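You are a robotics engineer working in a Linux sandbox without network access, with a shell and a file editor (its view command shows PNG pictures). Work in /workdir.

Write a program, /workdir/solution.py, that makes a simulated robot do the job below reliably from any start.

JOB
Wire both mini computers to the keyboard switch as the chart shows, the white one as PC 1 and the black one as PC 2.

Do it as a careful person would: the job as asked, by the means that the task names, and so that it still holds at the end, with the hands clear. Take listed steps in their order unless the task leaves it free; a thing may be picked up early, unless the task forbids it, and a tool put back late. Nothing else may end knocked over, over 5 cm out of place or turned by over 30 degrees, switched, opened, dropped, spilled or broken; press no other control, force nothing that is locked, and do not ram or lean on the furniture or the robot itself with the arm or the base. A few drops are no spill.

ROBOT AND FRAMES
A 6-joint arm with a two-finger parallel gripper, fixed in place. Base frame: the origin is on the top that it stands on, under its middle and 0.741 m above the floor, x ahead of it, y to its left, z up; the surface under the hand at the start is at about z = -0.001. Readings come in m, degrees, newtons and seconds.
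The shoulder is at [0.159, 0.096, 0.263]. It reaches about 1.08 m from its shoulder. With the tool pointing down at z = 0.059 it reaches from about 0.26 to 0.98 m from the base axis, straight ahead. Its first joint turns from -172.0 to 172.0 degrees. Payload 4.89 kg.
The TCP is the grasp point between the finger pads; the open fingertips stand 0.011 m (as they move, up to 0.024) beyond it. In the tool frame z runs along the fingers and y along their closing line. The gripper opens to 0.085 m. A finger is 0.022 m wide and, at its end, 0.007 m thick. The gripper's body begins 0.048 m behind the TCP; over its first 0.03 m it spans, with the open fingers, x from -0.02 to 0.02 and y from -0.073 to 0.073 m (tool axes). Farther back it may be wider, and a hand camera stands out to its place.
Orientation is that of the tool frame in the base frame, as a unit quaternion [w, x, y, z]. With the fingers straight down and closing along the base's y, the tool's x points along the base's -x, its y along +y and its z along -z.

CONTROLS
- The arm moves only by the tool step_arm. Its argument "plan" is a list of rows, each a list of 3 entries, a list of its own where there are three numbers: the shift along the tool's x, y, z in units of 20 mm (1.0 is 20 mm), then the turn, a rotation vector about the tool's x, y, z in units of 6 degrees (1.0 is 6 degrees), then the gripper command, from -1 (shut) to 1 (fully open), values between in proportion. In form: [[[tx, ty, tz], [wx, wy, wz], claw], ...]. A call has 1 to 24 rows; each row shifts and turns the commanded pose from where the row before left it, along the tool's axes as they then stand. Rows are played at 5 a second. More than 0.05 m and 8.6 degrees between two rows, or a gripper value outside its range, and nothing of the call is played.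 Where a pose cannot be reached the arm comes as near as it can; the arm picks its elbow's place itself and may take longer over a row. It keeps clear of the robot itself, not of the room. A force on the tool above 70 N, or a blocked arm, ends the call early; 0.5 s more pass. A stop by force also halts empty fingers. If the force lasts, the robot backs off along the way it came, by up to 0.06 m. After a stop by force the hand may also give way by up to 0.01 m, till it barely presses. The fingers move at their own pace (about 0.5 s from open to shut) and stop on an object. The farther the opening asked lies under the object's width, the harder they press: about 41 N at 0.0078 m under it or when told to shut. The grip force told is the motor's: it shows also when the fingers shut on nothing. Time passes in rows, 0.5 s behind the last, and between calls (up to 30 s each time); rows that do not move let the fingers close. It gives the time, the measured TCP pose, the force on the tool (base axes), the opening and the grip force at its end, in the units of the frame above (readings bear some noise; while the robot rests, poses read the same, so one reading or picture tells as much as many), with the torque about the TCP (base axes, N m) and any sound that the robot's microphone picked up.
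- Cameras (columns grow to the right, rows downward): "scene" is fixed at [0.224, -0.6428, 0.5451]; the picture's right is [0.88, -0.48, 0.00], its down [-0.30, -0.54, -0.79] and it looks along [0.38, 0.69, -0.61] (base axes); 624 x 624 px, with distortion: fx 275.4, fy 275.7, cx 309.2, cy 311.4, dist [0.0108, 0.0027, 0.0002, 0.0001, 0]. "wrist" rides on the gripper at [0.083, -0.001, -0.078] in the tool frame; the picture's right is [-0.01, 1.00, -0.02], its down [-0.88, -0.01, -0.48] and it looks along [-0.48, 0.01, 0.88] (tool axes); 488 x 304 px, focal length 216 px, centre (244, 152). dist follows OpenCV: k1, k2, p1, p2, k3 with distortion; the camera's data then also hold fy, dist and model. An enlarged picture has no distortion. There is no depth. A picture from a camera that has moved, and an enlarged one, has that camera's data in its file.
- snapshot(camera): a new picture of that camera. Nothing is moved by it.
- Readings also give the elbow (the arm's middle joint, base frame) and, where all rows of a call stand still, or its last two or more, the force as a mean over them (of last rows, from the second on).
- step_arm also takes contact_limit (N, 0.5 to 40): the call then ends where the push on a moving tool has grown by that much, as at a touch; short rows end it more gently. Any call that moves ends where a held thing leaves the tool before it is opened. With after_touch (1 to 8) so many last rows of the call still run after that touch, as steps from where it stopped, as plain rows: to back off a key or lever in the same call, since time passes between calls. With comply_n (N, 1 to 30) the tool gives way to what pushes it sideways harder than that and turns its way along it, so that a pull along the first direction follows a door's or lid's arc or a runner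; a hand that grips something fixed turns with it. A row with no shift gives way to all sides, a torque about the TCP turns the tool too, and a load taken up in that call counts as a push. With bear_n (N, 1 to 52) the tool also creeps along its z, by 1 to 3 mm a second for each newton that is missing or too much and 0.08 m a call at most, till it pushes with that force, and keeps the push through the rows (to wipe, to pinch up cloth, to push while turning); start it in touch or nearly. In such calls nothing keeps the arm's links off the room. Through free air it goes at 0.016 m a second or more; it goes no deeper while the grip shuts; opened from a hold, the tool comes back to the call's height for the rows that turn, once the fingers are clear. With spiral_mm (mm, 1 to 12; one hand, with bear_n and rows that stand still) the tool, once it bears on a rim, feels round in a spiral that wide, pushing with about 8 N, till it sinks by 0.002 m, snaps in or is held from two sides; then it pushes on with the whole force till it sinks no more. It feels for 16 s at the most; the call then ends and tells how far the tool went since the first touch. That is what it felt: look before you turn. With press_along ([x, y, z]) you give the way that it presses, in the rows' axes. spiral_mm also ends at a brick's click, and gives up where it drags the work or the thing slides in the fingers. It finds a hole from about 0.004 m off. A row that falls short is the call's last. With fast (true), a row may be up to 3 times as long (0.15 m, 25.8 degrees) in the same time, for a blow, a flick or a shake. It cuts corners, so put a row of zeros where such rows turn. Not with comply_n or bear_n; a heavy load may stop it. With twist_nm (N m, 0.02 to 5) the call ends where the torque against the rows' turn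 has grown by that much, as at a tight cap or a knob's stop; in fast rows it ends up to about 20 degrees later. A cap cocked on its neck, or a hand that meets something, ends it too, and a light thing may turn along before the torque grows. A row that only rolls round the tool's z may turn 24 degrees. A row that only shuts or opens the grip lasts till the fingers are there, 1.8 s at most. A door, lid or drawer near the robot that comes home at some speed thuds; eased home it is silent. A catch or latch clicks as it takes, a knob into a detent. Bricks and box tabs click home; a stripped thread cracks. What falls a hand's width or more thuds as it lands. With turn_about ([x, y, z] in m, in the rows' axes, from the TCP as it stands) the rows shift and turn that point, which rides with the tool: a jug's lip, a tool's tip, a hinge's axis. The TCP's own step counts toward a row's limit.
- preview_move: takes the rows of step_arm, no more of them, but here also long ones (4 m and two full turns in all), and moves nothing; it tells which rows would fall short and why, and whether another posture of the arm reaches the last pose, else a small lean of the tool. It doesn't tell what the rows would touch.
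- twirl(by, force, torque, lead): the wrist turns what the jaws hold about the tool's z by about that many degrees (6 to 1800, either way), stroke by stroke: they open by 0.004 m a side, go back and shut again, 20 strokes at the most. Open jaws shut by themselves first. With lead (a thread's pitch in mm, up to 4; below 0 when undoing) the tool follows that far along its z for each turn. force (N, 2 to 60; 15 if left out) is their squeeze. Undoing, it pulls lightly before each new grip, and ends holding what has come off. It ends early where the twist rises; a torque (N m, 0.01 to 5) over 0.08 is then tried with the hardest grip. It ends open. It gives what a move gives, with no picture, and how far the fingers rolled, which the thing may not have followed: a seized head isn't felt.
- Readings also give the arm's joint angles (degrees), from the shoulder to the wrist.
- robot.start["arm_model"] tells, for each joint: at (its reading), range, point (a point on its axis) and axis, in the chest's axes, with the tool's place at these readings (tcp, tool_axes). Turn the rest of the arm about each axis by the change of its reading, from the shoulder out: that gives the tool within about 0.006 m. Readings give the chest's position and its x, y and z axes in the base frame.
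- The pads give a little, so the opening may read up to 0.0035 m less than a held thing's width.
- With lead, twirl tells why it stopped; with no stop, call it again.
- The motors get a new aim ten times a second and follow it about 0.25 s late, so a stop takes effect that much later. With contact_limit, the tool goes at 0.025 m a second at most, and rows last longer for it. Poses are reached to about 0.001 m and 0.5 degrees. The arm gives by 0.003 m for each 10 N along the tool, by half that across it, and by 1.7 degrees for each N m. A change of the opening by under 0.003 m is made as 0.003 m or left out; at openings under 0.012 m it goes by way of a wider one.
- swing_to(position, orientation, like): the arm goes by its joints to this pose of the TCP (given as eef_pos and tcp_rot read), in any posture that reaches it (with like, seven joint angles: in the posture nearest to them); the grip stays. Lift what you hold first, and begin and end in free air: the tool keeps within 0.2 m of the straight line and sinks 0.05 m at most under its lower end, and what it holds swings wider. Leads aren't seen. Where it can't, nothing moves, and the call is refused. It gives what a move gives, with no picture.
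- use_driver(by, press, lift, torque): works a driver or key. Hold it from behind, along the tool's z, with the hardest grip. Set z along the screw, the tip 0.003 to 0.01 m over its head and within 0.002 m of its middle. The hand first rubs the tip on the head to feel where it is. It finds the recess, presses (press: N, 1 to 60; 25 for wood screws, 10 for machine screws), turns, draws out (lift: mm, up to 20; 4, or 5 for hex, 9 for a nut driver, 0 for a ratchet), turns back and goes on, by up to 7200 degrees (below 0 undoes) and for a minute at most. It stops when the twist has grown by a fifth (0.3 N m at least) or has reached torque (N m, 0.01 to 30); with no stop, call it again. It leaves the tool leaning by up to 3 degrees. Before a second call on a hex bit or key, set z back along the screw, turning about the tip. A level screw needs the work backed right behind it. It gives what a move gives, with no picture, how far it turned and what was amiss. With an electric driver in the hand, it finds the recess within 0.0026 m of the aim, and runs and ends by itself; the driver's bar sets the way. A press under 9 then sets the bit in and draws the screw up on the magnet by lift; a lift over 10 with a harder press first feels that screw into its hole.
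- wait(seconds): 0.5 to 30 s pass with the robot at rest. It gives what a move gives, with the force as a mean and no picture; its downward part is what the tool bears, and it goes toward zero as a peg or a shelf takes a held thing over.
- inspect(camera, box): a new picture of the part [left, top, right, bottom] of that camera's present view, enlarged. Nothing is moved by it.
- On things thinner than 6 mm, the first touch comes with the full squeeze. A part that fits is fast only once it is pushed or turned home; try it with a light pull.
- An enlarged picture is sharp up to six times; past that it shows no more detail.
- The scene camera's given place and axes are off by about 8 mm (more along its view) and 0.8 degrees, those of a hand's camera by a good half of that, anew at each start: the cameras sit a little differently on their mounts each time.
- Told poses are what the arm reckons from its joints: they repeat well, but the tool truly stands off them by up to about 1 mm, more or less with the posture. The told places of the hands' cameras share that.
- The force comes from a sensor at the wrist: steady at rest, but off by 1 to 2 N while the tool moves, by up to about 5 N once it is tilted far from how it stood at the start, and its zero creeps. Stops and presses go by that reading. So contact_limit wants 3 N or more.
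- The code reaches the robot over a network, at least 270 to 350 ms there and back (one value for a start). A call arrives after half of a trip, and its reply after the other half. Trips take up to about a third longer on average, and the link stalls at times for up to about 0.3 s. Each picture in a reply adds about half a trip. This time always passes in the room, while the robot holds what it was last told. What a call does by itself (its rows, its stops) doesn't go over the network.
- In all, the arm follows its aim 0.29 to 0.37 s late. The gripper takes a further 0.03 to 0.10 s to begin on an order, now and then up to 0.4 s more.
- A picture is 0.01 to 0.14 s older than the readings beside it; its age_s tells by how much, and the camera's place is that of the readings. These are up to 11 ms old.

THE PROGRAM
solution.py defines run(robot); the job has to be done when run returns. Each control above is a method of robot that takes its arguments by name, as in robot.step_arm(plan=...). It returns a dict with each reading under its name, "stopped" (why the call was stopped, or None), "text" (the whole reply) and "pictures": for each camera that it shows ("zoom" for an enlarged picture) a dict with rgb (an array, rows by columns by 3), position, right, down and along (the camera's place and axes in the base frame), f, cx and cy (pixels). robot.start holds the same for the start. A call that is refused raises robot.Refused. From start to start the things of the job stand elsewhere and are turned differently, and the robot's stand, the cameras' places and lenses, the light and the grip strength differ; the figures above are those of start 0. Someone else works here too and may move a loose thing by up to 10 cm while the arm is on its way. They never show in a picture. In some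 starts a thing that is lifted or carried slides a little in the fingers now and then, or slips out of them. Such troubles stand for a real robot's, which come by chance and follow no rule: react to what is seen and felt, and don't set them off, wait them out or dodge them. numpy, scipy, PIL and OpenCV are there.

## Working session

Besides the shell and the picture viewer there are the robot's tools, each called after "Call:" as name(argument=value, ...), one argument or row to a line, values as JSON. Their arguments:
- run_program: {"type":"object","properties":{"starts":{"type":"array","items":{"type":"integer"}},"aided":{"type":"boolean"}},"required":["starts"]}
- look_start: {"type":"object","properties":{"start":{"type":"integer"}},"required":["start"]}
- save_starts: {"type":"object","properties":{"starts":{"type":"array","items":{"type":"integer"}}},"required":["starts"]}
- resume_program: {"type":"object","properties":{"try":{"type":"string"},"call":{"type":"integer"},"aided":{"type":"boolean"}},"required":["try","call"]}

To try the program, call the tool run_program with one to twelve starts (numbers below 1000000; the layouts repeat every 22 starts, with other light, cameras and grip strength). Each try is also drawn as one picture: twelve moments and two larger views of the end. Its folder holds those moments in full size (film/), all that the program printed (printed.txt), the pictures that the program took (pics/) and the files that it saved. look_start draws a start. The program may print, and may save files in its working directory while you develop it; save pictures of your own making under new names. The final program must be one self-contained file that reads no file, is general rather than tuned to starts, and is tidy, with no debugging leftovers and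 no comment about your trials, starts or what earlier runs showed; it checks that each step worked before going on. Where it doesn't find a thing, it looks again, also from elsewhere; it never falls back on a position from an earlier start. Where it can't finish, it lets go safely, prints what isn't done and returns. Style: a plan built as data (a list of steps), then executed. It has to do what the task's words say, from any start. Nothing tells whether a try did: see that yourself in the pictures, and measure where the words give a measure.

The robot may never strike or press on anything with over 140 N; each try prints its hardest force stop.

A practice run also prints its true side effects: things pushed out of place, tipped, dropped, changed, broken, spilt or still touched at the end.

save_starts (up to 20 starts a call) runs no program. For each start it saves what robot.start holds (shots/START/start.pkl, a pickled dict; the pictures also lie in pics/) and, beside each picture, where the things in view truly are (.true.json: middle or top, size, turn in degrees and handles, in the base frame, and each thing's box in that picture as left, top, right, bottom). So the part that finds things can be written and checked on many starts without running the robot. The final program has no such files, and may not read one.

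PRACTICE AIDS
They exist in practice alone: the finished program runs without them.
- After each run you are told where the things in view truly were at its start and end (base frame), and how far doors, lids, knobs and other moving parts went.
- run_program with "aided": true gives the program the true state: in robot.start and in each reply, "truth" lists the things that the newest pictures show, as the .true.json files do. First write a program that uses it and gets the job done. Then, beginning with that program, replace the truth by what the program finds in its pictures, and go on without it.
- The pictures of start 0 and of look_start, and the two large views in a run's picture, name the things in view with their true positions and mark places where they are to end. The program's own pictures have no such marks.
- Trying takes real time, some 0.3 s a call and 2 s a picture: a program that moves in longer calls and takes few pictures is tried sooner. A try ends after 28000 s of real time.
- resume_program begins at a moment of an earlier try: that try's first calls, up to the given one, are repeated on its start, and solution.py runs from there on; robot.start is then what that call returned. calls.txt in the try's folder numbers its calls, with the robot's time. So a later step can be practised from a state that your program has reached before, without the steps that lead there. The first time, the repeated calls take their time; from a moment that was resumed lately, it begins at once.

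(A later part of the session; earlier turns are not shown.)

```bash
cd /workdir/dev; cat p5_leads.py; cat shim.py off.py b2.sh mont.py ed.py
```

```text
# ------------------------------------------------------------------- leads
# A plug's frame lies in the middle of its body, with x toward its metal tongue.

PLUG_BODIES = {"red": (30, 21, 12), "blue": (28, 17, 10)}
PLUG_ROUNDING = 0.0014
TONGUE = 0.0085
SLEEVE = 0.01
CORD_LENGTH = 0.4
CORD_STEP = 0.008
FINGER_GAPS = (0.006, 0.004, 0.0025)


@dataclass(eq=False)
class Plug:
    colour: str
    size: np.ndarray
    pose: Pose
    socket: Socket = None
    mate: object = None
    cord: np.ndarray = None

    @classmethod
    def seated(cls, bench, socket):
        size = np.array(PLUG_BODIES[socket.colour]) * bench.scale * MM
        pose = Pose(socket.pose.out((-size[0] / 2, 0, 0)), socket.pose.axes)
        return cls(socket.colour, size, pose, socket)

    @property
    def tail(self):
        return self.pose.out((-self.size[0] / 2 - SLEEVE, 0, 0))

    @property
    def on_edge(self):
        return self.size[2] > self.size[1]

    def surroundings(self, margin):
        half = (self.size / 2 + margin) * (1, 1, 0)
        return self.pose.out(box_corners(-half, half))


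def loop_between(first, second):
    """The rough course of a slack cord between two plugs."""
    part = np.linspace(0, 1, 32)[:, None]
    guides = (first.tail, first.pose.out((-0.24, 0, 0)), second.pose.out((-0.2, 0, 0)), second.tail)
    return sum(special.comb(3, i) * part ** i * (1 - part) ** (3 - i) * guide
               for i, guide in enumerate(guides))


def lead_tint(view, bench, colour):
    """The view's tint without the cases, whose glossy fronts mirror the plugs."""
    tint = view.tint(colour)
    for case in bench.cases():
        corners = view.project(bench.frame.out(box_corners(*case)))
        cv2.fillConvexPoly(tint, cv2.convexHull(np.int32(np.clip(corners, -2e4, 2e4))), 0)
    return tint


def strips(back, front, near, far):
    """Points on two level strips that mirror each other about the x axis."""
    along, across = (np.linspace(a, b, int(abs(b - a) / (2 * MM)) + 2)
                     for a, b in ((back, front), (near, far)))
    return np.array(list(itertools.product(along, np.append(across, -across), [0.0])))


def plug_pattern(size):
    """Weighted groups of points: where a plug shows its colour and where it does not."""
    end, side = size[:2] / 2
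    return ((strips(-end + MM, end - MM, MM, side - MM), 1.0),
            (strips(-end - 14 * MM, -end - 2 * MM, 0, MM), 0.4),
            (strips(-end, end, side + 2 * MM, side + 3 * MM), -0.6),
            (strips(end + 2 * MM, end + 6 * MM, MM, side / 2), -0.5),
            (strips(-end - 12 * MM, -end - 4 * MM, 6 * MM, 7 * MM), -0.3))


class TableMap:
    """The leads, laid flat from pictures taken at one viewpoint.  Its layers show each colour
    (solid, faint), all that is in a finger's way (taken) and what stands above a cord (high)."""

    def __init__(self, bench, views, area, pitch):
        self.bench, self.pitch, self.eye = bench, pitch, views[0].camera.place
        low, high = np.array(area)
        right, inward, _ = bench.frame.axes.T
        middle = bench.frame.out((low + high) / 2)
        self.grid = plane_grid(middle, right, inward, *(high - low)[:2], pitch)
        self.frame = Pose(self.grid[0, 0], bench.frame.axes)
        self.solid, self.faint = {}, {}
        for colour in PLUG_BODIES:
            tints = [view.sample(lead_tint(view, bench, colour), self.grid) for view in views]
            layer = cv2.GaussianBlur(np.max(tints, axis=0), (0, 0), 0.6)
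            layer /= max(self.blurred(layer, 0.009).max(), 0.2)
            self.solid[colour] = np.clip((layer - 0.25) / 0.4, 0, 1)
            self.faint[colour] = np.clip((layer - 0.12) / 0.25, 0, 1)
        self.taken = np.float32(np.max(list(self.solid.values()), axis=0) > 0.3)
        disc = cv2.getStructuringElement(cv2.MORPH_ELLIPSE, (round(0.011 / pitch),) * 2)
        self.high = cv2.morphologyEx(self.taken, cv2.MORPH_OPEN, disc)
        self.hanging = np.zeros_like(self.taken)

    def blurred(self, layer, width):
        return cv2.blur(layer, (round(width / self.pitch) | 1,) * 2)

    def read(self, layer, points):
        cells = np.moveaxis(self.frame.into(points)[..., 1::-1], -1, 0) / self.pitch
        return ndimage.map_coordinates(layer, cells, order=1)

    def cells(self, points):
        return np.int32(np.round(self.frame.into(points)[:, :2] / self.pitch))

    def mark_tongues(self, plugs):
        for plug, layer in itertools.product(plugs, (self.taken, self.high)):
            end = plug.size[0] / 2
            tongue = plug.pose.out(strips(end, end + TONGUE, 0, 0.007))
            cv2.fillConvexPoly(layer, cv2.convexHull(self.cells(tongue)), 1)

    def mark_hanging(self, other):
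        """What lies elsewhere in the map from another viewpoint is not on the table."""
        moved = self.taken * (1 - cv2.dilate(other.taken, np.ones((3, 3))))
        self.hanging = cv2.morphologyEx(moved, cv2.MORPH_OPEN, np.ones((2, 2)))
        self.high = np.maximum(self.high, self.hanging)

    def shows(self, plug):
        top = plug.pose.out(strips(-0.012, 0, 0, 0.005))
        return self.read(self.solid[plug.colour], self.flattened(top)).mean() > 0.5

    def other_colour_at(self, points, colour):
        return any(self.read(layer, points).max() > 0.5
                   for other, layer in self.solid.items() if other != colour)

    def covers(self, plug):
        """Whether a cord runs over a plug, so that it would come between the fingers."""
        end, side = plug.size[:2] / 2
        ahead = plug.pose.out(strips(end + 0.003, end + 0.006, 0, side + 0.001))
        return (self.other_colour_at(plug.pose.out(strips(-end, end, 0, side - 0.001)), plug.colour)
                or self.read(self.hanging, ahead).max() > 0.9)

    def openings(self, frame, width, layer=None):
        """The openings, widest first, at which the fingers fit beside a thing."""
        layer = self.taken if layer is None else layer
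        grounds = {width + 2 * gap: strips(-0.012, 0.012, width / 2 + 0.003,
                                           width / 2 + gap + FINGER_THICKNESS + MM) for gap in FINGER_GAPS}
        return [opening for opening, ground in grounds.items()
                if self.read(layer, frame.out(ground)).max() < 0.9]

    def cord_openings(self, frame, colour):
        crossed = self.other_colour_at(frame.out(strips(-0.012, 0.012, 0, 0.007)), colour)
        return [] if crossed else self.openings(frame, 0.008)

    def centred_on_cord(self, frame, colour):
        line = strips(-0.012, 0.012, 0, 0.001)
        frames = [frame @ Pose((0, shift * MM, 0)) for shift in sorted(range(-8, 9), key=abs)]
        return max(frames, key=lambda frame: self.read(self.solid[colour], frame.out(line)).mean().round(1))

    def room_for(self, plug):
        """A layer of distances to the leads, but for the plug and the cord that moves with it."""
        taken = self.taken.copy()
        for points, width in ((plug.surroundings(0), 0.02), (plug.cord[:12], 0.009)):
            cv2.polylines(taken, [self.cells(points)], False, 0, round(width / self.pitch))
        return ndimage.distance_transform_edt(taken == 0) * self.pitch

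    def flattened(self, points):
        """Where points above the table appear in the map."""
        rays = points - self.eye
        return self.eye + rays * (self.frame.place[2] - self.eye[2]) / rays[..., 2:]

    def loose_plugs(self, colour, seated):
        """The plugs that lie on the table, flat or on edge, the plainest first."""
        layer = self.solid[colour]
        places = self.grid[self.blurred(layer, 0.01) > 0.5]
        for plug in seated:
            if plug.colour == colour:
                places = places[np.linalg.norm(places - self.flattened(plug.pose.place), axis=1) > 0.02]
        flat = np.array(PLUG_BODIES[colour]) * self.bench.scale * MM
        choices, scores = [], []
        for size, doubt in ((flat, 0), (flat[[0, 2, 1]], 0.15)):
            pattern = plug_pattern(size)
            for axes in map(level_axes, range(0, 360, 8)):
                choices.append((size, axes))
                scores.append(sum(weight * self.read(layer, places[:, None] + points @ axes.T).mean(1)
                                  for points, weight in pattern) - doubt)
        scores, plugs = np.array(scores), []
        while scores.size and scores.max() > 0.75:
            choice, index = np.unravel_index(scores.argmax(), scores.shape)
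            size, axes = choices[choice]
            pose = Pose(np.append(places[index, :2], self.bench.table + size[2] / 2), axes)
            plugs.append(Plug(colour, size, pose))
            plugs[-1].score = scores.max()  #DEV
            reach = size / 2 + (0.012, 0.005, 1)
            scores[:, box_distance(pose.into(places), -reach, reach) < 0] = 0
        return plugs

    def trace(self, plug, others):
        """Follows the cord from a plug; gives the cost and path of reaching each other plug."""
        bends = np.radians([-28, -15, -6, 0, 6, 15, 28])
        paths = self.flattened(plug.tail)[None, None]
        angles, costs = np.radians([plug.pose.heading + 180]), np.zeros(1)
        arrivals = {other: (np.inf, None) for other in others}
        for length in np.arange(CORD_STEP, 1.25 * CORD_LENGTH, CORD_STEP):
            parents = np.repeat(np.arange(len(costs)), len(bends))
            angles = (angles[:, None] + bends).ravel()
            ways = np.column_stack([np.cos(angles), np.sin(angles), np.zeros(len(angles))])
            places = paths[parents, -1] + ways * CORD_STEP
            costs = (costs[:, None] + 2 * bends ** 2).ravel() + 1
            costs -= self.read(self.faint[plug.colour], places)
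            order = np.argsort(costs)
            cells = np.round(np.column_stack([places[:, :2] / 0.004, angles / 0.3]))[order]
            kept = order[np.sort(np.unique(cells, axis=0, return_index=True)[1])[:400]]
            paths = np.concatenate([paths[parents[kept]], places[kept, None]], axis=1)
            angles, costs, ways = angles[kept], costs[kept], ways[kept]
            for other in others:
                misses = np.linalg.norm(paths[:, -1] - self.flattened(other.tail), axis=1)
                totals = (costs + misses / 0.005 + 3 * (1 - ways @ other.pose.axes[:, 0])
                          + ((length - CORD_LENGTH) / 0.03) ** 2)
                if totals.min() < arrivals[other][0]:
                    arrivals[other] = totals.min(), paths[totals.argmin()]
        return arrivals

    def pair_up(self, plugs, may_pair):
        """Tells each of the four plugs of a colour its mate and the course of its cord."""
        ways = {plug: self.trace(plug, set(plugs) - {plug}) for plug in plugs}
        pairings = [list(zip(order, order[::-1])) for order in itertools.permutations(plugs)]
        pairings = [pairs for pairs in pairings if all(may_pair(*pair) for pair in pairs)]
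        for plug, mate in min(pairings, key=lambda pairs: sum(ways[a][b][0] for a, b in pairs)):
            plug.mate, plug.cord = mate, ways[plug][mate][1]
            plug.costs = (ways[plug][mate][0], min(w[0] for o, w in ways[plug].items() if o is not mate))  #DEV


def find_outline(view, tint, pose, corners, reach):
    """Points on a box that make its outline in a view.  With each: the outward step in pixels
    per metre, and the pixel near it at which the tint ends (NaN where it does not)."""
    pixels = view.project(pose.out(corners))
    per_metre = view.focal / np.linalg.norm(pose.place - view.camera.place)
    hull = cv2.convexHull(np.float32(pixels), returnPoints=False).ravel()
    points, normals = [], []
    for first, second in zip(hull, np.roll(hull, -1)):
        across, down = pixels[second] - pixels[first]
        count = int(np.hypot(across, down) / per_metre / (0.5 * MM))
        points += list(np.linspace(corners[first], corners[second], count))
        normals += [(down, -across)] * count
    points, normals = np.array(points), unit(np.array(normals)) * per_metre
    steps = PLUG_ROUNDING + np.arange(-reach - 0.6, reach + 0.6, 0.1) * MM
    lines = view.project(pose.out(points))[:, None] + steps[:, None] * normals[:, None]
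    profiles = ndimage.map_coordinates(tint, lines.T[::-1], order=1, mode="nearest").T
    falls = profiles[:, :-8] + profiles[:, 2:-6] - profiles[:, 6:-2] - profiles[:, 8:]
    edges = lines[np.arange(len(lines)), falls.argmax(1) + 4]
    edges[falls.max(1) < max(0.4 * np.median(profiles.max(1)), 0.06)] = np.nan
    return points, normals, edges


def beside_sleeve(points):
    return (points[:, 0] <= points[:, 0].min()) & (np.abs(points[:, 1]) > 4 * MM)


def but_the_front(points):
    return points[:, 0] < points[:, 0].max()


def fit_plug(views, plug, freedom, part=None):
    """Fits a plug's outline, or a part of it, by the chosen ones of x, y, z, roll, pitch and yaw.

    Returns the pose and the share of the outline that lies on an edge of the plug's colour."""
    tints = [cv2.GaussianBlur(view.tint(plug.colour), (0, 0), 1.0) for view in views]
    corners = box_corners(PLUG_ROUNDING - plug.size / 2, plug.size / 2 - PLUG_ROUNDING)
    pose = plug.pose

    def moved(values):
        change = values @ np.eye(6)[list(freedom)]
        return pose @ Pose(change[:3] * MM, turn(change[3:]))

    def misses(values):
        parts = []
        for view, (points, normals, edges) in zip(views, outlines):
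            offsets = np.sum((edges - view.project(moved(values).out(points))) * normals, axis=1)
            offsets /= np.sum(normals ** 2, axis=1)
            parts.append(offsets[part(points)] if part else offsets)
        return (np.concatenate(parts) - PLUG_ROUNDING) / MM

    for reach in (7, 4, 2, 1.2):
        outlines = [find_outline(*pair, pose, corners, reach) for pair in zip(views, tints)]
        fit = optimize.least_squares(lambda values: np.append(np.nan_to_num(misses(values)), 0.05 * values),
                                     np.zeros(len(freedom)), loss="cauchy", f_scale=reach / 6)
        share = np.mean(np.abs(misses(fit.x)) < 0.8)
        pose = moved(fit.x)
    return pose, share



# ---- development only
import pickle, time, traceback
class Spy:
    def __init__(s, robot):
        s._r=robot; s.start=robot.start; s.Refused=robot.Refused; s.log=[('start',{},robot.start)]; s.truth=robot.start.get('truth'); s.time=0
    def __getattr__(s, name):
        f=getattr(s._r,name)
        def call(**kw):
            if s.time>LIMIT: raise SystemError('dev time limit')
            o=f(**kw); s.log.append((name,kw,o)); s.time=o.get('time',s.time)
            if o.get('truth'): s.truth=o['truth']
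            if o.get('stopped') and 'contact_limit' not in kw: log('stopped:',o['stopped'][:90],o.get('force'))
            if o.get('heard') and o['heard']!='snap': log('heard:',o['heard'])
            return o
        return call
LIMIT=2000
np.set_printoptions(suppress=True,linewidth=200)
def log(*a): print('[%d %.0f]'%(len(SPY.log)-1,SPY.time),*a,file=OUT,flush=True)
def dev_truth(pose):
    ts=[t for t in SPY.log[-1][2].get('truth') or [] if 'plug' in t['name']]
    if not ts: return ''
    t=min(ts,key=lambda t:np.linalg.norm(t['centre']-pose.place))
    return 'T%s y%.0f t%s'%(np.round(pose.into(t['centre'])*1000,1),wrap(t.get('yaw',0)+90-pose.heading),t.get('tilt'))
def dev_bench(b,c):
    log('bench',np.round(b.frame.place,4),round(b.frame.heading,2),round(b.scale,4),np.round(c.mount_error*[1e3,1e3,1e3,1,1,1],2))
    pickle.dump((b.frame.place,b.frame.axes,b.scale,b.middles,[(s.device,s.colour,s.pose.place,s.pose.axes) for s in b.sockets],c.mount_error),open('bench.pkl','wb'))
def dev_survey(w,plugs):
    m=w.overview; im=np.ascontiguousarray(np.dstack([m.solid['blue']+m.faint['blue'],m.solid['blue'],m.solid['red']+m.faint['red']])*127).astype(np.uint8)
    for p in plugs:
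        if p.cord is not None and len(plugs)==4: cv2.polylines(im,[np.int32(m.frame.into(p.cord)[:,:2]/m.pitch)],False,(0,255,0))
    cv2.imwrite('map%03d.png'%(len(SPY.log)-1),im[::-1])
    log('survey',' '.join(('S' if p.socket else '%.2f'%p.score)+'E'*int(p.on_edge)+('(%.0f/%.0f)'%p.costs if len(plugs)==4 else '') for p in plugs))
def dev_close(w,plug,seen,tilted,share,m):
    cv2.imwrite("close%03d.png"%(len(SPY.log)-1),np.uint8(np.dstack([m.taken,m.high,m.hanging])*255)[::-1])
    if m.covers(plug): log("covered")
    log('close',np.round(w.bench.frame.into(plug.pose.place)[:2],3),round(wrap(plug.pose.heading-w.bench.inward)),'%.2f %.2f'%(seen.score,share),'dz %.1f'%((tilted.place-plug.pose.place)[2]*1000),np.round(turn_between(plug.pose.axes,tilted.axes),1),dev_truth(plug.pose))
def dev_hand(h,view,plug,pose,share):
    log('hand %.2f %.2f'%(plug.pose.into(pose.place)[0]*1000,share),dev_truth(plug.pose))
def dev_end(w):
    log('END',len(w.layout.home))
_run=run
def run(robot):
    global SPY,OUT
    OUT=open('out.txt','w')
    SPY=Spy(robot); t=time.time(); c=time.process_time()
    try: _run(SPY)
    except SystemError: print('dev limit')
    except Exception: traceback.print_exc(file=__import__('sys').stdout)
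    pickle.dump(SPY.log,open('log.pkl','wb')); print('real %.0f cpu %.0f'%(time.time()-t,time.process_time()-c))
import pickle, sys
sys.path.insert(0,'/workdir/dev')
from sol import *
from mont import mont
np.set_printoptions(suppress=True,linewidth=200,precision=4)
def load(s):
    d='/workdir/runs/%s_start%d/'%('011' if s in (5,6,8) else '007',s)
    log=pickle.load(open(d+'log.pkl','rb')); place,axes,scale,pts,me=pickle.load(open(d+'bench.pkl','rb'))
    b=Bench(Pose(place,axes),scale); on=BenchSurvey.SIDES==0; b.fit(BenchSurvey.NOMINAL[on],pts[on])
    for i,p in enumerate(pts[6:]): b.sockets.append(Socket(['the white computer','PC 1','PC 2','the black computer'][i//2],['red','blue'][i%2],Pose(p,level_axes(b.inward))))
    ins=[o for n,k,o in log if n=='inspect'][-5:]
    views=[View(o['pictures']['zoom'],me) for o in ins]
    tr={}
    for o in [log[0][2]]+ins:
        for t in o['truth']:
            if 'plug' in t['name']: tr[tuple(np.round(t['centre'],2))]=t
    return b,views,list(tr.values()),log
def loadrun(name):
    d='/workdir/runs/%s/'%name
    log=pickle.load(open(d+'log.pkl','rb')); place,axes,scale,mid,socks,me=pickle.load(open(d+'bench.pkl','rb'))
    b=Bench(Pose(place,axes),scale,mid,[Socket(a,c,Pose(p,x)) for a,c,p,x in socks])
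    return b,log,lambda i:View(log[i][2]['pictures']['zoom'],me)
def pose_at(log,i):
    while 'eef_pos' not in log[i][2]: i-=1
    o=log[i][2]; w,x,y,z=o['tcp_rot']; return Pose(np.array(o['eef_pos']),Rotation.from_quat([x,y,z,w]).as_matrix())
def show(log,*idx):
    for i in idx:
        n,k,o=log[i]; print(i,n,len(k.get('plan',[])),{a:b for a,b in k.items() if a!='plan'},[o.get(a) for a in ('stopped','time','eef_pos','force','opening','gripper_force','heard')])
def why(arm,pose,opening=0.03):
    posture=arm.model.posture(pose); hand=hand_spheres(opening); hand[:,:3]=pose.out(hand[:,:3]); sp=np.vstack([hand,arm.model.link_spheres(posture)])
    r={'reach':arm.model.reach_margin(posture)}
    for k,(f,lo,hi) in arm.obstacles.items():
        d=box_distance(f.into(sp[:,:3]),lo,hi)-sp[:,3]; r[(str(k),int(d.argmin()),len(hand))]=d.min()
    k=min(r,key=r.get); return np.round(posture,2),k,round(r[k]*1000,1),round(arm.clearance(pose,opening)*1000,1)
def rig(run):
    b,log,V=loadrun(run)
    class R: start=log[0][2]
    arm=Arm(R); arm.obstacles.update(b.obstacles()); cam=HandCamera(R,arm)
    return b,log,V,arm,Wiring(arm,cam,b)
def tr(log,i0,i1,s,j=False):
    ref=pose_at(log,i0)
    for i in range(i0,i1):
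        n,k,o=log[i]
        if 'force' not in o: continue
        p=pose_at(log,i); ax=s.pose.axes
        print(i,n[:4],len(k.get('plan',[])),o['time'],np.round(s.pose.into(p.place)*1000,1),np.round(ref.axes@turn_between(ref.axes,p.axes)@ax,1),np.round(np.array(o['force'])@ax,1),np.round(np.array(o['moment'])@ax,2),o['opening'],o['joint angles'] if j else '')
#!/bin/bash
# only the steps that were not plain
./brief.sh "$@" | sed -E 's/ [0-9]\.[0-9]{2} [0-9]\.[0-9]{2} dz [-0-9.]+ \[[^]]*\]( t90)?//g; s/ g6.0//; s/\/[0-9]+s / /; s/ \| G[-0-9.]+(\([-0-9.]+\))?( |$)/ /g;s/ \| G[-0-9.]+(\([-0-9.]+\))?( |$)/ /g' | awk '/^$/{next} {n=gsub(/ P-?[0-9]/,"&"); if(!/^#/ && n==1 && /\*/ && !/</ && !/\?/){match($0,/L[0-9]+/); l=substr($0,RSTART,RLENGTH); match($0,/\/[0-9]+\*/); printf "%s%s ", l, substr($0,RSTART,RLENGTH); next} print (/^#/?"\n":"") $0}' | cut -c1-${W:-420}
import sys, numpy as np
from PIL import Image, ImageDraw
def mont(ims, cols, out='/tmp/a.png', scale=1, labels=None):
    ims=[Image.open(i).convert('RGB') if isinstance(i,str) else Image.fromarray(np.clip(i,0,255).astype(np.uint8)).convert('RGB') for i in ims]
    ims=[i.resize((int(i.width*scale),int(i.height*scale)),Image.LANCZOS) for i in ims]
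    w=max(i.width for i in ims);h=max(i.height for i in ims)
    W=Image.new('RGB',(w*cols,h*((len(ims)+cols-1)//cols)))
    for k,i in enumerate(ims):
        if labels: ImageDraw.Draw(i).text((2,2),str(labels[k]),fill=(255,255,0))
        W.paste(i,((k%cols)*w,(k//cols)*h))
    W.save(out)
if __name__=='__main__':
    mont(sys.argv[3:],int(sys.argv[1]),scale=float(sys.argv[2]))
def sub(f,a,b):
    s=open(f).read(); assert s.count(a)==1,(f,a[:60],s.count(a)); open(f,'w').write(s.replace(a,b))
def between(f,a,b,new):
    s=open(f).read(); i=s.index(a); j=s.index(b,i+1) if b else len(s); open(f,'w').write(s[:i]+new+s[j:])
```

```bash
cd /workdir/dev; sed -n 1,360p p6_job.py
```

```text
# -------------------------------------------------------------------- hand
# A hold is the tool's pose in the frame of the plug that it takes.  A gap is
# how far a plug stands off its place in the socket.

LEANS = (12, 18, 24, 28, 32, 36, 40, 45, 50)
LEAST_ROOM = 0.003
STEADY_LEAN = 38
STIFF_WRIST_DISTANCE = 0.22
TIGHT_WRIST_DISTANCE = 0.17
ABOVE_CORDS = 0.055
CORD_REACH = 0.22
STAGING = (-0.07, 0, 0.02)
AIM_OFFSETS = ((0, 0), (0, -1.5), (0, 1.5), (1.8, 0), (-1.8, 0))
IN_MOUTH = 0.0065
ENTERED = 0.003
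STIFFNESS = 3000
GIVE_PER_NEWTON = 0.045 * MM
HARMLESS_TILT = 1.0
SNAG_FORCE = 8
SNAPPED_FORCE = 14
PROBING_FORCE = 20
HOME_FORCE = 55


def tip_corners(opening):
    half = np.array([FINGER_HALF_WIDTH, opening / 2 + FINGER_THICKNESS, 0])
    return box_corners(-half, half) + UP * FINGER_END


def tip_pose(frame, lean, opening, level):
    """The tool with its pads about a frame's origin and its lowest corner at a level."""
    axes = tool_axes(0, lean)
    pose = frame @ Pose((0.008 * axes[0, 2] - 0.0025, 0, 0) - axes[:, 2] * FINGER_END, axes)
    return pose.shifted(UP * (level - pose.out(tip_corners(opening))[:, 2].min()))


def plain_hold(plug, lean):
    """The hold on a plug that was taken as it lay flat on the table."""
    return tip_pose(Pose(), lean, plug.size[1], -plug.size[2] / 2)


def diagonal_hold(plug, side, lean):
    """A hold on two opposite edges of a plug that stands free in a socket."""
    axes = turn([side * (heading_of(plug.size[1:]) - 2), 0, 0]) @ tool_axes(0, lean)
    return Pose(-axes[:, 2] * (FINGER_END - 0.008), axes)


def pushing_hold(plug, roll, lean):
    """The fingertips' front corners on the back of the body, either side of the sleeve."""
    axes = turn([roll, 0, 0]) @ tool_axes(0, lean)
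    back = (-plug.size[0] / 2, 0, -0.5 * MM)
    return Pose(back - axes @ (FINGER_HALF_WIDTH, 0, FINGER_END), axes)


class Hand:
    """Picks plugs up, carries them and pushes them into sockets."""

    def __init__(self, arm, camera, bench):
        self.arm, self.camera, self.bench = arm, camera, bench
        self.plug = None
        self.hold = None
        self.held_width = None
        self.free_force = None

    def reaches(self, pose, opening, approach=UP * ABOVE_CORDS):
        return all(self.arm.clearance(pose.shifted(approach * part), opening) > LEAST_ROOM
                   for part in (0, 0.5, 1))

    def reaches_down(self, pose, opening):
        """Whether the hand can come down on a pose, with its fingertips passing the cases."""
        tips = self.bench.frame.into(pose.out(tip_corners(opening)))[:, :2]
        return (all(box_distance(tips, low[:2], high[:2]).min() > 0.002 for low, high in self.bench.cases())
                and self.reaches(pose, opening))

    def reaches_socket(self, socket, hold):
        home = Plug.seated(self.bench, socket)
        return all(self.reaches(home.pose @ hold, home.size[1] + 0.009, home.pose.axes @ approach)
                   for approach in (STAGING, (-0.015, 0, 0), (-0.01, 0, 0.025)))

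    def leans_for(self, socket):
        """The leans of the hand, the best first: upright, except near the base, where the
        folded arm is so stiff that an upright hand chatters in contact."""
        home = Plug.seated(self.bench, socket)
        distance = {lean: self.arm.model.posture(home.pose @ plain_hold(home, lean))[1] for lean in LEANS}
        best = STEADY_LEAN if distance[LEANS[0]] < STIFF_WRIST_DISTANCE else 0
        return sorted(LEANS, key=lambda lean: abs(lean - best) + 500 * max(TIGHT_WRIST_DISTANCE - distance[lean], 0))

    def holds_for(self, socket):
        """The plain holds with which a plug can go into a socket."""
        holds = (plain_hold(Plug.seated(self.bench, socket), lean) for lean in LEANS)
        return [hold for hold in holds if self.reaches_socket(socket, hold)]

    def move(self, goal, step=0.01, **options):
        if not self.arm.slide(goal, step, **options):
            raise Failed("the hand met something or lost its load")
        self.arm.settle()

    def grip_at(self, goal, opening, to_table):
        """Comes down on a pose and shuts the fingers.  If they are to reach the table, they
        feel for it first; gives how much higher than expected it is."""
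        arm, rise = self.arm, 0
        arm.grip(opening)
        arm.travel(goal.shifted(UP * ABOVE_CORDS))
        heights = np.append(np.linspace(ABOVE_CORDS, 0.003, 11)[1:],
                            np.arange(2, -4 if to_table else -0.1, -0.5) * MM)
        arm.follow([goal.shifted(UP * height) for height in heights], contact_limit=4)
        log('touch %.1f F%.1f' % ((arm.pose.place - goal.place)[2] / MM, arm.force[2]))  #DEV
        if (arm.pose.place - goal.place)[2] > 0.0025:
            raise Failed("something lay under a finger")
        if to_table:
            rise = (arm.pose.place - goal.place)[2] + FINGER_ADVANCE
            arm.slide(goal.shifted(UP * (rise + 0.7 * MM)))
        arm.grip(0)
        arm.rest()
        return rise

    def pick(self, plug, goal, opening):
        """Takes a plug by its body and lifts it."""
        arm = self.arm
        rise = self.grip_at(goal, opening, to_table=True)
        log('grip rise %.1f F%.1f open %.1f (%.1f) %.0fN' % (rise / MM, arm.force[2], arm.opening / MM, plug.size[1] / MM, SPY.log[-1][2]['gripper_force']))  #DEV
        if not -0.0025 < arm.opening - plug.size[1] < 0.0012:
            raise Failed("the fingers did not close squarely on the plug")
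        between = arm.pose.into(plug.pose.place + UP * rise) * (1, 0, 1)
        self.hold = Pose(between, goal.axes.T @ plug.pose.axes).inverse()
        self.plug, self.held_width = plug, arm.opening
        if abs(self.look_in_hand() or 0) > 0.003:
            self.plug = None
            raise Failed("the plug was not where it had been seen")
        depth = -self.bench.frame.into(plug.pose.place)[1]
        away = -toward(self.bench.inward) * np.clip(0.05 - depth, 0, 0.015)
        self.move(arm.aim.shifted(UP * ABOVE_CORDS + away), contact_limit=SNAG_FORCE)

    def look_in_hand(self):
        """Corrects the hold from a picture; gives by how much, or None if the plug is hidden."""
        plug = replace(self.plug, pose=self.arm.pose @ self.hold.inverse())
        view = self.camera.picture(plug.surroundings(0.012))
        pose, share = fit_plug([view], plug, (0,), beside_sleeve)
        dev_hand(self, view, plug, pose, share)  #DEV
        if share < 0.6:
            return None
        self.hold = pose.inverse() @ self.arm.pose
        return plug.pose.into(pose.place)[0]

    def carry_to(self, socket):
        """Brings the held plug before a socket and checks that it sits as it was taken."""
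        home = Plug.seated(self.bench, socket).pose
        self.arm.travel(home @ self.hold.shifted(STAGING), 0.02, contact_limit=SNAG_FORCE)
        self.arm.rest()
        shift = self.look_in_hand()
        if shift is None or abs(shift) > 0.001:
            raise Failed("the plug slid in the fingers")

    def tare(self):
        self.arm.rest()
        self.arm.heard.clear()
        self.free_force = self.arm.force

    def push(self, home, inward, gap):
        """Pushes straight toward a pose from a gap before it, giving way sideways: firmly once the
        plug has found the hole and until it snaps.  Then eases off; gives the gap that is left."""
        arm, straight, left, missing = self.arm, home.axes, gap, PROBING_FORCE
        trace = ''  #DEV
        while missing > 1 and left > -0.003 and gap > -0.03:
            gap -= np.clip(missing / STIFFNESS, 0.001, 0.004 if left > IN_MOUTH else 0.0025)
            goal = home.shifted(-inward * gap)
            if not arm.follow(arm.line(arm.aim, goal, 0.0012) + [goal] * 3):
                break
            force = arm.force - self.free_force
            pushing, left = -force @ inward, (home.place - arm.pose.place) @ inward
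            tilt = turn_between(arm.pose.axes, straight)
            home = Pose(home.place + (force + pushing * inward) * GIVE_PER_NEWTON,
                        home.axes @ turn(tilt - np.clip(tilt, -HARMLESS_TILT, HARMLESS_TILT)))
            wanted = PROBING_FORCE if self.plug and left > IN_MOUTH else HOME_FORCE
            missing = (SNAPPED_FORCE if arm.snapped() else wanted) - pushing
            trace += ' %.1f/%.0f,%.0f,%.0f' % (left / MM, pushing, force @ np.cross(UP, inward), force[2]) + '*' * arm.snapped()  #DEV
        log('push' + trace)  #DEV
        arm.slide(Pose(home.place - inward * (left + 0.5 * MM), straight), 0.003)
        return left

    def insert(self, socket):
        """Puts the held plug into a socket, feeling for the hole; tells whether it snapped."""
        arm, inward = self.arm, socket.pose.axes[:, 0]
        self.carry_to(socket)
        home = Plug.seated(self.bench, socket).pose @ self.hold
        left = gap = TONGUE + 0.002
        for offset in AIM_OFFSETS:
            aim = home.shifted(socket.pose.axes @ (0, *offset) * MM)
            for before in (gap + 0.005, gap):
                self.move(aim.shifted(-inward * before), 0.007)
            self.tare()
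            if abs(arm.opening - self.held_width) > 0.5 * MM:
                break
            left = self.push(aim, inward, gap)
            log('at', np.round(Plug.seated(self.bench, socket).pose.into((arm.pose @ self.hold.inverse()).place) / MM, 1))  #DEV
            if left < IN_MOUTH:
                break
        if not arm.snapped() and left - (self.look_in_hand() or 0) > ENTERED:
            self.move(arm.aim.shifted(-inward * 0.014), 0.002)
            self.move(home.shifted(socket.pose.axes @ STAGING))
            raise Failed("the plug did not go in")
        self.release(arm.opening + 0.009)
        return arm.snapped()

    def release(self, opening):
        """Opens the fingers a little and takes them out of the cords' reach.  If a cord is felt
        to hang in them, they open wide and turn to shed it."""
        arm = self.arm
        arm.grip(opening)
        self.plug = None
        arm.slide(arm.aim.shifted(unit(UP - arm.aim.axes[:, 2]) * 0.03), 0.008)
        rise = UP * max(self.bench.table + CORD_REACH - arm.aim.place[2], 0)
        outward = toward(arm.model.posture(arm.aim)[0])
        tops = (arm.aim.shifted(rise + outward * way) for way in (0, 0.02, 0.04, 0.07, 0.1))
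        top = next((top for top in tops if arm.keeps_clear(arm.line(arm.aim, top, 0.02), 0.015)), arm.aim)
        for swing in (0, 30, -30, 60, -60):
            if arm.slide(top, 0.02, contact_limit=5):
                return
            log('snag', arm.force, arm.pose.place)  #DEV
            slack = arm.aim.shifted(-UP * 0.015)
            arm.slide(slack)
            turned = Pose(slack.place, level_axes(swing) @ top.axes)
            if arm.clearance(turned, FULL_OPENING) > LEAST_ROOM:
                arm.grip(FULL_OPENING)
                arm.slide(turned, contact_limit=SNAG_FORCE)

    def take_from(self, socket, hold):
        """Draws the plug out of a socket with a new hold."""
        arm, plug = self.arm, Plug.seated(self.bench, socket)
        goal = plug.pose @ hold
        arm.grip(plug.size[1] + 0.014)
        arm.travel(goal.shifted(-goal.axes[:, 2] * 0.03))
        self.move(goal, 0.005, contact_limit=SNAG_FORCE)
        arm.grip(0)
        self.plug, self.hold = plug, plug.pose.inverse() @ arm.pose
        self.move(goal.shifted(plug.pose.axes @ (-0.022, 0, 0)), 0.0015)
        self.held_width = arm.opening
        self.move(goal.shifted(plug.pose.axes @ STAGING))
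        arm.rest()
        self.look_in_hand()

    def press_home(self, socket):
        """Pushes on the back of a plug that is in its socket; tells whether it snapped."""
        arm, plug = self.arm, Plug.seated(self.bench, socket)
        inward, gap = socket.pose.axes[:, 0], TONGUE + 0.001
        holds = (pushing_hold(plug, roll, lean)
                 for roll in (0, 10, -10, 20, -20, 30, -30) for lean in (25, 32, 40, 50))
        hold = next((hold for hold in holds if self.reaches_socket(socket, hold)), None)
        if hold is None:
            raise Failed("the back of the plug cannot be reached")
        behind = (plug.pose @ hold).shifted(-inward * gap)
        arm.grip(0.02)
        arm.travel(behind.shifted(UP * 0.025))
        self.move(behind, 0.005, contact_limit=SNAG_FORCE)
        arm.grip(0.009)
        self.tare()
        self.push(plug.pose @ hold, inward, gap)
        arm.slide(arm.aim.shifted(-inward * 0.003), 0.002)
        self.release(0.02)
        return arm.snapped()

    def put_down(self, goal):
        """Lays what is held down at a pose, or short of it if the cord allows no more."""
        arm = self.arm
        arm.follow(arm.route(goal.shifted(UP * ABOVE_CORDS), 0.02) or [], contact_limit=SNAG_FORCE)
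        arm.slide(arm.aim.shifted(UP * (goal.place - arm.aim.place)[2]), 0.004, contact_limit=4)
        self.release(arm.opening + 0.012)


# ------------------------------------------------------------------ layout

CONNECTIONS = ({"the white computer", "PC 1"}, {"the black computer", "PC 2"})
LEAD_AREA = ((-0.5, -0.38, 0.005), (0.55, 0.04, 0.005))
OVERVIEWS = ((0.02, 0, 0.55), (-0.1, 15, 0.55), (0.15, -12, 0.55), (0.02, 25, 0.6))
LEAST_VISIBLE_ROLL = 7
HANGING_STEPS = 14


class Layout:
    """Finds the leads, and keeps track of which plugs are in their sockets."""

    def __init__(self, arm, camera, bench):
        self.arm, self.camera, self.bench = arm, camera, bench
        self.partner = {a: b for a, b in itertools.permutations(bench.sockets, 2)
                        if a.colour == b.colour and {a.device, b.device} in CONNECTIONS}
        self.seated = {}
        self.home = set()
        self.loose = []
        self.overview = None

    def note_seated(self, socket):
        plug = self.seated[socket] = Plug.seated(self.bench, socket)
        self.arm.obstacles[socket] = (plug.pose, -plug.size / 2 - (SLEEVE, 0, 0), plug.size / 2)

    def note_empty(self, socket):
        self.seated.pop(socket, None)
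        self.arm.obstacles.pop(socket, None)
        self.home.discard(socket)

    def gap_at(self, socket):
        """How far the plug in a socket stands off the front, or None if there is none."""
        plug = Plug.seated(self.bench, socket)
        for swing, slant in ((0, 8), (25, 25)):
            self.camera.face(plug.pose.place, self.bench.inward + swing, slant, 0.24)
            view = self.camera.picture(plug.surroundings(0.015))
            pose, share = fit_plug([view], plug, (0, 1, 5), but_the_front)
            log('gap', np.round(plug.pose.into(pose.place) / MM, 1)[:2], round(share, 2), dev_truth(plug.pose))  #DEV
            if share > 0.5:
                return -plug.pose.into(pose.place)[0]
        return None

    def may_pair(self, plug, mate):
        if plug.socket and (mate.socket or self.partner[plug.socket] in self.seated):
            return self.partner[plug.socket] is mate.socket
        return True

    def survey(self):
        """Finds all eight plugs and their cords, looking from elsewhere if need be."""
        bench = self.bench
        halves = [box_corners((left, -0.35, 0), (right, 0.02, 0))
                  for left, right in ((LEAD_AREA[0][0], 0.05), (0, LEAD_AREA[1][0]))]
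        missing, self.loose = list(PLUG_BODIES), []
        for along, slant, distance in OVERVIEWS:
            self.camera.face(bench.frame.out((along, -0.16, 0)), bench.inward, slant, distance)
            self.arm.grip(FULL_OPENING)
            views = [self.camera.picture(bench.frame.out(half)) for half in halves]
            overview = self.overview = TableMap(bench, views, LEAD_AREA, 1.5 * MM)
            for socket, plug in list(self.seated.items()):
                if not overview.shows(plug) and self.gap_at(socket) is None:
                    self.note_empty(socket)
            for colour in list(missing):
                seated = [plug for plug in self.seated.values() if plug.colour == colour]
                loose = overview.loose_plugs(colour, seated)[:4 - len(seated)]
                if len(seated + loose) == 4:
                    overview.pair_up(seated + loose, self.may_pair)
                    self.loose += loose
                    missing.remove(colour)
                dev_survey(self, seated + loose)  #DEV
            if not missing:
                break
        self.overview.mark_tongues(self.loose)

    def plug_for(self, socket):
        """The far end of the lead in the partner socket; else, of the free lead on the
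        socket's side, the end that leaves its loop uncrossed.  None if it was not found."""
        partner = self.partner[socket]
        plugs = [plug for plug in self.loose if plug.colour == socket.colour
                 and plug.mate.socket is (partner if partner in self.seated else None)]
        if len(plugs) < 2:
            return next(iter(plugs), None)
        right = self.bench.frame.axes[:, 0]
        side = self.bench.frame.into(socket.pose.place)[0]
        plug = max(plugs, key=lambda plug: side * (plug.pose.place + plug.mate.pose.place) @ right)
        anticlockwise = np.cross(plug.cord, np.roll(plug.cord, -1, axis=0))[:, 2].sum() > 0
        on_left = (partner.pose.place - socket.pose.place) @ right > 0
        return plug if anticlockwise == on_left else plug.mate

    def disturbance(self, plug, socket):
        """How much the other loose plugs would be swept or covered if one went to a socket."""
        home = Plug.seated(self.bench, socket)
```

```bash
cd /workdir/dev; sed -n 360,720p p6_job.py
```

```text
        home = Plug.seated(self.bench, socket)
        before, after = loop_between(plug, plug.mate), loop_between(home, plug.mate)
        swept = np.linspace(before, after, 8)[1:, 8:24].reshape(-1, 3)

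        def nearness(other, points, radius):
            return max(1 - np.linalg.norm((points - other.pose.place)[:, :2], axis=1).min() / radius, 0)

        return sum(3 * nearness(other, after[:16], 0.045) + nearness(other, swept, 0.03)
                   + 5 * nearness(other, np.array([home.pose.place, home.tail]), 0.07)
                   for other in self.loose if other is not plug)

    def view_from_above(self, place, heading, aside=0):
        """A picture of the table about a place, and the map of it."""
        bench = self.bench
        heading = bench.inward + np.clip(wrap(heading - bench.inward), -60, 60)
        self.camera.face(place + aside, heading, 0, 0.2, sight=24)
        view = self.camera.picture(Pose(place, level_axes(heading)).out(strips(-0.045, 0.045, 0.04, 0.04)))
        middle = np.append(bench.frame.into(place)[:2], 0.002)
        return view, TableMap(bench, [view], (middle - (0.06, 0.06, 0), middle + (0.06, 0.06, 0)), MM)

    def look_closely(self, plug):
        """Measures a loose plug's place and tilt from beside and above.  Gives the map about it,
        and whether the plug could be seen there."""
        place = plug.pose.place
        right, inward, _ = self.bench.frame.axes.T
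        aside = toward(plug.pose.heading + 90) * 0.13
        aside *= np.sign(aside @ (right * np.sign(0.2 - self.bench.frame.into(place)[0]) - 8 * inward))
        (side, side_map), (top, closeup) = (self.view_from_above(place, plug.pose.heading, shift)
                                            for shift in (aside, 0))
        closeup.mark_hanging(side_map)
        closeup.mark_tongues(other for other in self.loose if other is not plug)
        seen = next((seen for seen in closeup.loose_plugs(plug.colour, self.seated.values())
                     if np.linalg.norm(seen.pose.place - place) < 0.014), None)
        if seen is None:
            return closeup, False
        plug.size = seen.size
        plug.pose, _ = fit_plug([top], seen, (0, 1, 5))
        tilted, share = fit_plug([side, top], plug, range(6))
        dev_close(self, plug, seen, tilted, share, closeup)  #DEV
        if abs(turn_between(plug.pose.axes, tilted.axes)[0]) < LEAST_VISIBLE_ROLL:
            tilted, share = fit_plug([side, top], plug, (0, 1, 2, 4, 5))
        if share > 0.6 and (tilted.axes[2, 2] < np.cos(np.radians(2))
                            or tilted.place[2] > plug.pose.place[2] + 1.5 * MM):
            plug.pose = tilted
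        return closeup, True


# ------------------------------------------------------------------ wiring

WORK_AREA = ((-0.32, -0.26, -1), (0.42, -0.06, 1))
OVER_CORDS = 0.005
SLACK = 0.06


class Wiring:
    """Carries out the steps of the plan."""

    def __init__(self, arm, camera, bench):
        self.arm, self.bench = arm, bench
        self.hand = Hand(arm, camera, bench)
        self.layout = Layout(arm, camera, bench)
        self.missed_at = []
        self.picked_at = []
        self.moved_at = []

    def grasp_for(self, plug, socket, closeup):
        """Tool pose and opening that take a plug as it lies so that it can go into a socket."""
        if plug.pose.axes[2, 2] < np.cos(np.radians(18)) or closeup.covers(plug):
            return None
        for opening in closeup.openings(plug.pose, plug.size[1]):
            for lean in self.hand.leans_for(socket):
                goal = tip_pose(plug.pose, lean, opening, self.bench.table)
                if self.hand.reaches_down(goal, opening) and (
                        plug.on_edge or self.hand.reaches_socket(socket, plug.pose.inverse() @ goal)):
                    self.dev = 'L%d g%.1f' % (lean, (opening - plug.size[1]) * 500)  #DEV
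                    return goal, opening
        return None

    def hindrance(self, socket):
        """Low for a socket that is best served next: its plug lies free, its cord will lie on
        no other plug, or it needs the room that later plugs will take."""
        plug = self.layout.plug_for(socket)
        if plug is None:
            return 0 if socket in self.layout.seated else 20
        if not self.hand.holds_for(socket):
            return -5
        blocked = self.grasp_for(plug, socket, self.layout.overview) is None
        depth = -self.bench.frame.into(plug.pose.place)[1]
        return self.layout.disturbance(plug, socket) + 0.7 * blocked + depth

    def suits(self, spot, plug, holds):
        """Whether a plug could lie at a pose and be taken from there with one of the holds."""
        return (box_distance(self.bench.frame.into(spot.place), *WORK_AREA) < 0
                and not (plug.mate.socket
                         and np.linalg.norm(spot.place - plug.mate.tail) > CORD_LENGTH - SLACK)
                and any(self.hand.reaches((spot @ hold).shifted(-UP * 2 * MM), 0.04) for hold in holds))

    def free_spots(self, plug, socket):
        """Poses on the open table for a plug, the roomiest and nearest first."""
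        overview, holds = self.layout.overview, self.hand.holds_for(socket)
        room, spots = overview.room_for(plug), []
        for back, aside in itertools.product(np.arange(0.07, 0.25, 0.015), np.arange(-0.3, 0.3, 0.015)):
            place = np.append(socket.pose.out((-back, aside, 0))[:2], self.bench.table + plug.size[2] / 2)
            spot = Pose(place, socket.pose.axes)
            body, *cord = overview.read(room, spot.out([(-0.02 * i, 0, 0) for i in range(5)]))
            way = np.linalg.norm(place - plug.pose.place) + np.linalg.norm(place - socket.pose.place)
            spots.append((0.05 * way - min(body, 0.035) - 0.5 * min(*cord, 0.012), spot))
        spots.sort(key=lambda pair: pair[0])
        return (spot for _, spot in spots if self.suits(spot, plug, holds))

    def set_aside(self, plug, socket, hold):
        """Lays the held plug on the open table, from a tilt if it has to tip over."""
        rolls = (45, -45) if plug.on_edge else (0, 25, -25)
        goals = (spot @ Pose(UP * (0.007 if roll else 0.0015), turn([roll, 0, 0])) @ hold
                 for spot in self.free_spots(plug, socket) for roll in rolls)
        beneath = self.arm.aim.shifted(-UP * ABOVE_CORDS)
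        goal = next((goal for goal in goals if self.hand.reaches(goal, self.arm.opening + 0.012)), beneath)
        log('aside', np.round(self.bench.frame.into(goal.place)[:2], 3), 'beneath' * (goal is beneath))  #DEV
        self.hand.put_down(goal)

    def handles(self, plug, closeup):
        """Places at which a lead can be gripped to move its plug, from the plug outward.  Each
        is its distance along the lead, its frame, the openings that fit and the fingers' level."""
        table, overview = self.bench.table, self.layout.overview
        level = Pose(plug.pose.place, level_axes(plug.pose.heading))
        behind = plug.size[0] / 2 + FINGER_HALF_WIDTH + 0.002
        if not closeup.covers(plug):
            yield 0, level, closeup.openings(level, plug.size[1], closeup.high), table + OVER_CORDS
            sleeve = level.shifted(-level.axes[:, 0] * behind)
            yield behind, sleeve, closeup.cord_openings(sleeve, plug.colour), table
        for index in range(2, int(0.6 * len(plug.cord))):
            frame = Pose(plug.cord[index], level_axes(heading_of(plug.cord[index - 1] - plug.cord[index + 1])))
            yield behind + index * CORD_STEP, frame, overview.cord_openings(frame, plug.colour), table

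    def drag_ends(self, plug, socket, along, frame):
        """Where a point of the cord could be drawn to so that the plug follows into the open."""
        overview, holds = self.layout.overview, self.hand.holds_for(socket)
        hanging = [point for seated in self.layout.seated.values() if seated.cord is not None
                   for point in seated.cord[:HANGING_STEPS]]
        room, ends = overview.room_for(plug), []
        for swing, way in itertools.product(range(-60, 61, 20), (0.03, 0.05, 0.07, 0.1, 0.13)):
            axes = level_axes(heading_of(plug.pose.place - frame.place) + swing)
            spot = Pose(plug.pose.place - axes[:, 0] * way, axes)
            end = Pose(np.append(spot.out((-along, 0, 0))[:2], frame.place[2]), axes)
            path = np.linspace(frame.place, end.place, 10)
            crosses = any(np.linalg.norm(path - point, axis=1).min() < 0.01 for point in hanging)
            cost = (0.06 * way + 5e-5 * abs(swing) + 0.015 * crosses
                    - min(overview.read(room, [spot.place])[0], 0.035))
            taut = plug.mate.socket and np.linalg.norm(end.place - plug.mate.tail) > CORD_LENGTH - along - SLACK / 2
            if not taut and self.bench.frame.into(end.place)[1] > LEAD_AREA[0][1]:
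                ends.append((cost, spot, end))
        ends.sort(key=lambda option: option[0])
        return (end for _, spot, end in ends if self.suits(spot, plug, holds))

    def lead_grips(self, plug, socket, closeup):
        """Ways to move a plug that have not been tried: the handle's distance along the lead and
        its frame, the tool in that frame, the opening, and where the frame is to be drawn to."""
        for along, frame, openings, level in self.handles(plug, closeup):
            for opening, lean, facing in itertools.product(openings, (0, 15), (0, 180)):
                goal = tip_pose(frame @ Pose(axes=level_axes(facing)), lean, opening, level)
                if is_near(frame.place, self.moved_at, 0.012) or not self.hand.reaches_down(goal, opening):
                    continue
                grip = frame.inverse() @ goal
                ends = [frame @ Pose((-along, 0, 0))] if along < 0.035 else self.drag_ends(plug, socket, along, frame)
                end = next((end for end in ends if self.hand.reaches(end @ grip, opening)), None)
                if end is not None:
                    yield along, frame, grip, opening, end

    def free_up(self, plug, socket, closeup):
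        """Moves a plug that cannot be taken as it lies to the open table."""
        hand, arm = self.hand, self.arm
        for along, frame, grip, opening, end in self.lead_grips(plug, socket, closeup):
            self.moved_at.append(frame.place)
            by_cord = along > 0.035
            log('free up', round(along, 3), np.round(self.bench.frame.into([frame.place, end.place])[:, :2].ravel(), 3))  #DEV
            if by_cord:
                _, around = self.layout.view_from_above(frame.place, (frame @ grip).heading)
                frame = around.centred_on_cord(frame, plug.colour)
                opening = next(iter(around.cord_openings(frame, plug.colour)), None)
                if opening is None:
                    continue
            hand.grip_at(frame @ grip, opening, to_table=along > 0)
            if arm.opening < MM:
                raise Failed("the fingers missed the lead")
            hand.move((frame @ grip).shifted(UP * 0.012), 0.005)
            arm.slide((end @ grip).shifted(UP * 0.012), contact_limit=SNAG_FORCE)
            if by_cord:
                arm.slide(arm.aim.shifted(-UP * 0.009), 0.004, contact_limit=4)
                return hand.release(0.018)
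            arm.slide(arm.aim.shifted(UP * (ABOVE_CORDS - 0.012)), contact_limit=SNAG_FORCE)
            return self.set_aside(plug, socket, grip.shifted((-along, 0, 0)))
        self.picked_at.clear()
        self.moved_at.clear()
        raise Failed("the plug cannot be freed")

    def fetch(self, socket, first):
        """Ends with the right plug for a socket in the hand, held so that it can go into first."""
        for _ in range(4):
            plug = self.layout.plug_for(socket)
            if plug is None:
                raise Failed("its plug was not found")
            closeup, seen = self.layout.look_closely(plug)
            grasp = self.grasp_for(plug, first, closeup) if seen else None
            if not seen and not is_near(plug.pose.place, self.missed_at, 0.01):
                log('missed')  #DEV
                self.missed_at.append(plug.pose.place)
            elif grasp is None or is_near(plug.pose.place, self.picked_at, 0.003):
                self.free_up(plug, first, closeup)
            else:
                log('grasp', self.dev)  #DEV
                self.picked_at.append(plug.pose.place)
                self.hand.pick(plug, *grasp)
                self.picked_at.pop()
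                if not plug.on_edge:
                    return plug
                self.set_aside(plug, first, self.hand.hold)
            self.layout.survey()
        raise Failed("the plug could not be brought into the open")

    def way_round(self, socket):
        """For a socket that the upright hand cannot reach: a free socket in which the plug
        can be taken anew, and the rolled hold for that."""
        spare = [other for other in self.bench.sockets if other.colour == socket.colour
                 and other not in self.layout.seated and self.hand.holds_for(other)]
        spare.sort(key=lambda other: np.linalg.norm(other.pose.place - socket.pose.place))
        for other, lean, side in itertools.product(spare, LEANS[1:], (1, -1)):
            hold = diagonal_hold(Plug.seated(self.bench, socket), side, lean)
            if self.hand.reaches_socket(socket, hold) and self.hand.reaches_socket(other, hold):
                return other, hold
        raise Failed("the hand cannot reach the socket")

    def connect(self, socket):
        """Step: brings the right plug into a socket."""
        hand, layout = self.hand, self.layout
        if socket not in layout.seated:
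            first, hold = (socket, None) if hand.holds_for(socket) else self.way_round(socket)
            plug = self.fetch(socket, first)
            try:
                snapped = hand.insert(first)
                if hold is not None:
                    hand.take_from(first, hold)
                    snapped = hand.insert(socket)
            except Failed:
                if hand.plug is not None and self.arm.opening > MM:
                    self.set_aside(plug, first, hand.hold)
                raise
            layout.note_seated(socket)
            if snapped:
                layout.home.add(socket)
        self.confirm(socket)

    def confirm(self, socket):
        """Step: makes sure that the plug in a socket is fully home."""
        layout = self.layout
        gap = layout.gap_at(socket)
        if gap is not None and gap < 0.0015 and socket in layout.home:
            return
        layout.note_empty(socket)
        if gap is None:
            raise Failed("the socket is empty")
        try:
            snapped = self.hand.press_home(socket)
        finally:
            layout.note_seated(socket)
        gap = layout.gap_at(socket)
        if gap is None or gap > (0.0015 if snapped else 0.0008):
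            raise Failed("the plug is not fully home")
        layout.home.add(socket)

    def let_go(self):
        """Eases the hand off whatever it is at, lays down what it holds and lifts it clear."""
        arm = self.arm
        arm.slide(arm.pose)
        if self.hand.plug is not None and arm.opening > MM:
            arm.slide(arm.aim.shifted(-UP * ABOVE_CORDS), 0.004, contact_limit=4)
        self.hand.release(max(arm.opening + 0.008, 0.02))


# -------------------------------------------------------------------- plan

TRIES = {"connect": 6, "confirm": 1}
ROUNDS = 3


@dataclass(eq=False)
class Step:
    action: str
    socket: Socket
    failures: int = 0


def build_plan(layout):
    """A plug for each socket that has none yet, then a last check of them all."""
    sockets = layout.bench.sockets
    return ([Step("connect", socket) for socket in sockets if socket not in layout.home]
            + [Step("confirm", socket) for socket in sockets])


def next_step(plan, wiring):
    """The plugs may go in in any order, so the way that the leads now lie decides it."""
    connections = [step for step in plan if step.action == "connect"]
    if not connections:
        return plan[0]
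    wiring.layout.survey()
    log('order', ' '.join('%d:%.2f' % (wiring.bench.sockets.index(step.socket), wiring.hindrance(step.socket)) for step in connections))  #DEV
    return min(connections, key=lambda step: wiring.hindrance(step.socket) + 0.1 * step.failures ** 2)


def execute(plan, wiring):
    while plan:
        step = next_step(plan, wiring)
        try:
            log('==', step.action, step.socket)  #DEV
            getattr(wiring, step.action)(step.socket)
        except Failed as reason:
            print(f"{step.socket}: {reason}")
            log('!!', reason)  #DEV
            wiring.let_go()
            step.failures += 1
            if step.failures < TRIES[step.action]:
                continue
        plan.remove(step)


def run(robot):
    arm = Arm(robot)
    camera = HandCamera(robot, arm)
    try:
        bench = find_switch(robot, arm, camera)
        BenchSurvey(arm, camera, bench).run()
    except Failed as reason:
        print(f"Not done: nothing is wired, as {reason}.")
        return
    dev_bench(bench, camera)  #DEV
    wiring = Wiring(arm, camera, bench)
    for _ in range(ROUNDS):
        try:
            execute(build_plan(wiring.layout), wiring)
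        except Failed as reason:
            print(f"The leads could not be looked at: {reason}")
        wiring.let_go()
        left_open = [str(socket) for socket in bench.sockets if socket not in wiring.layout.home]
        if not left_open:
            dev_end(wiring)  #DEV
            print("Done: all eight plugs are home.")
            return
    dev_end(wiring)  #DEV
    print(f"Not done: {', '.join(left_open)}.")
```

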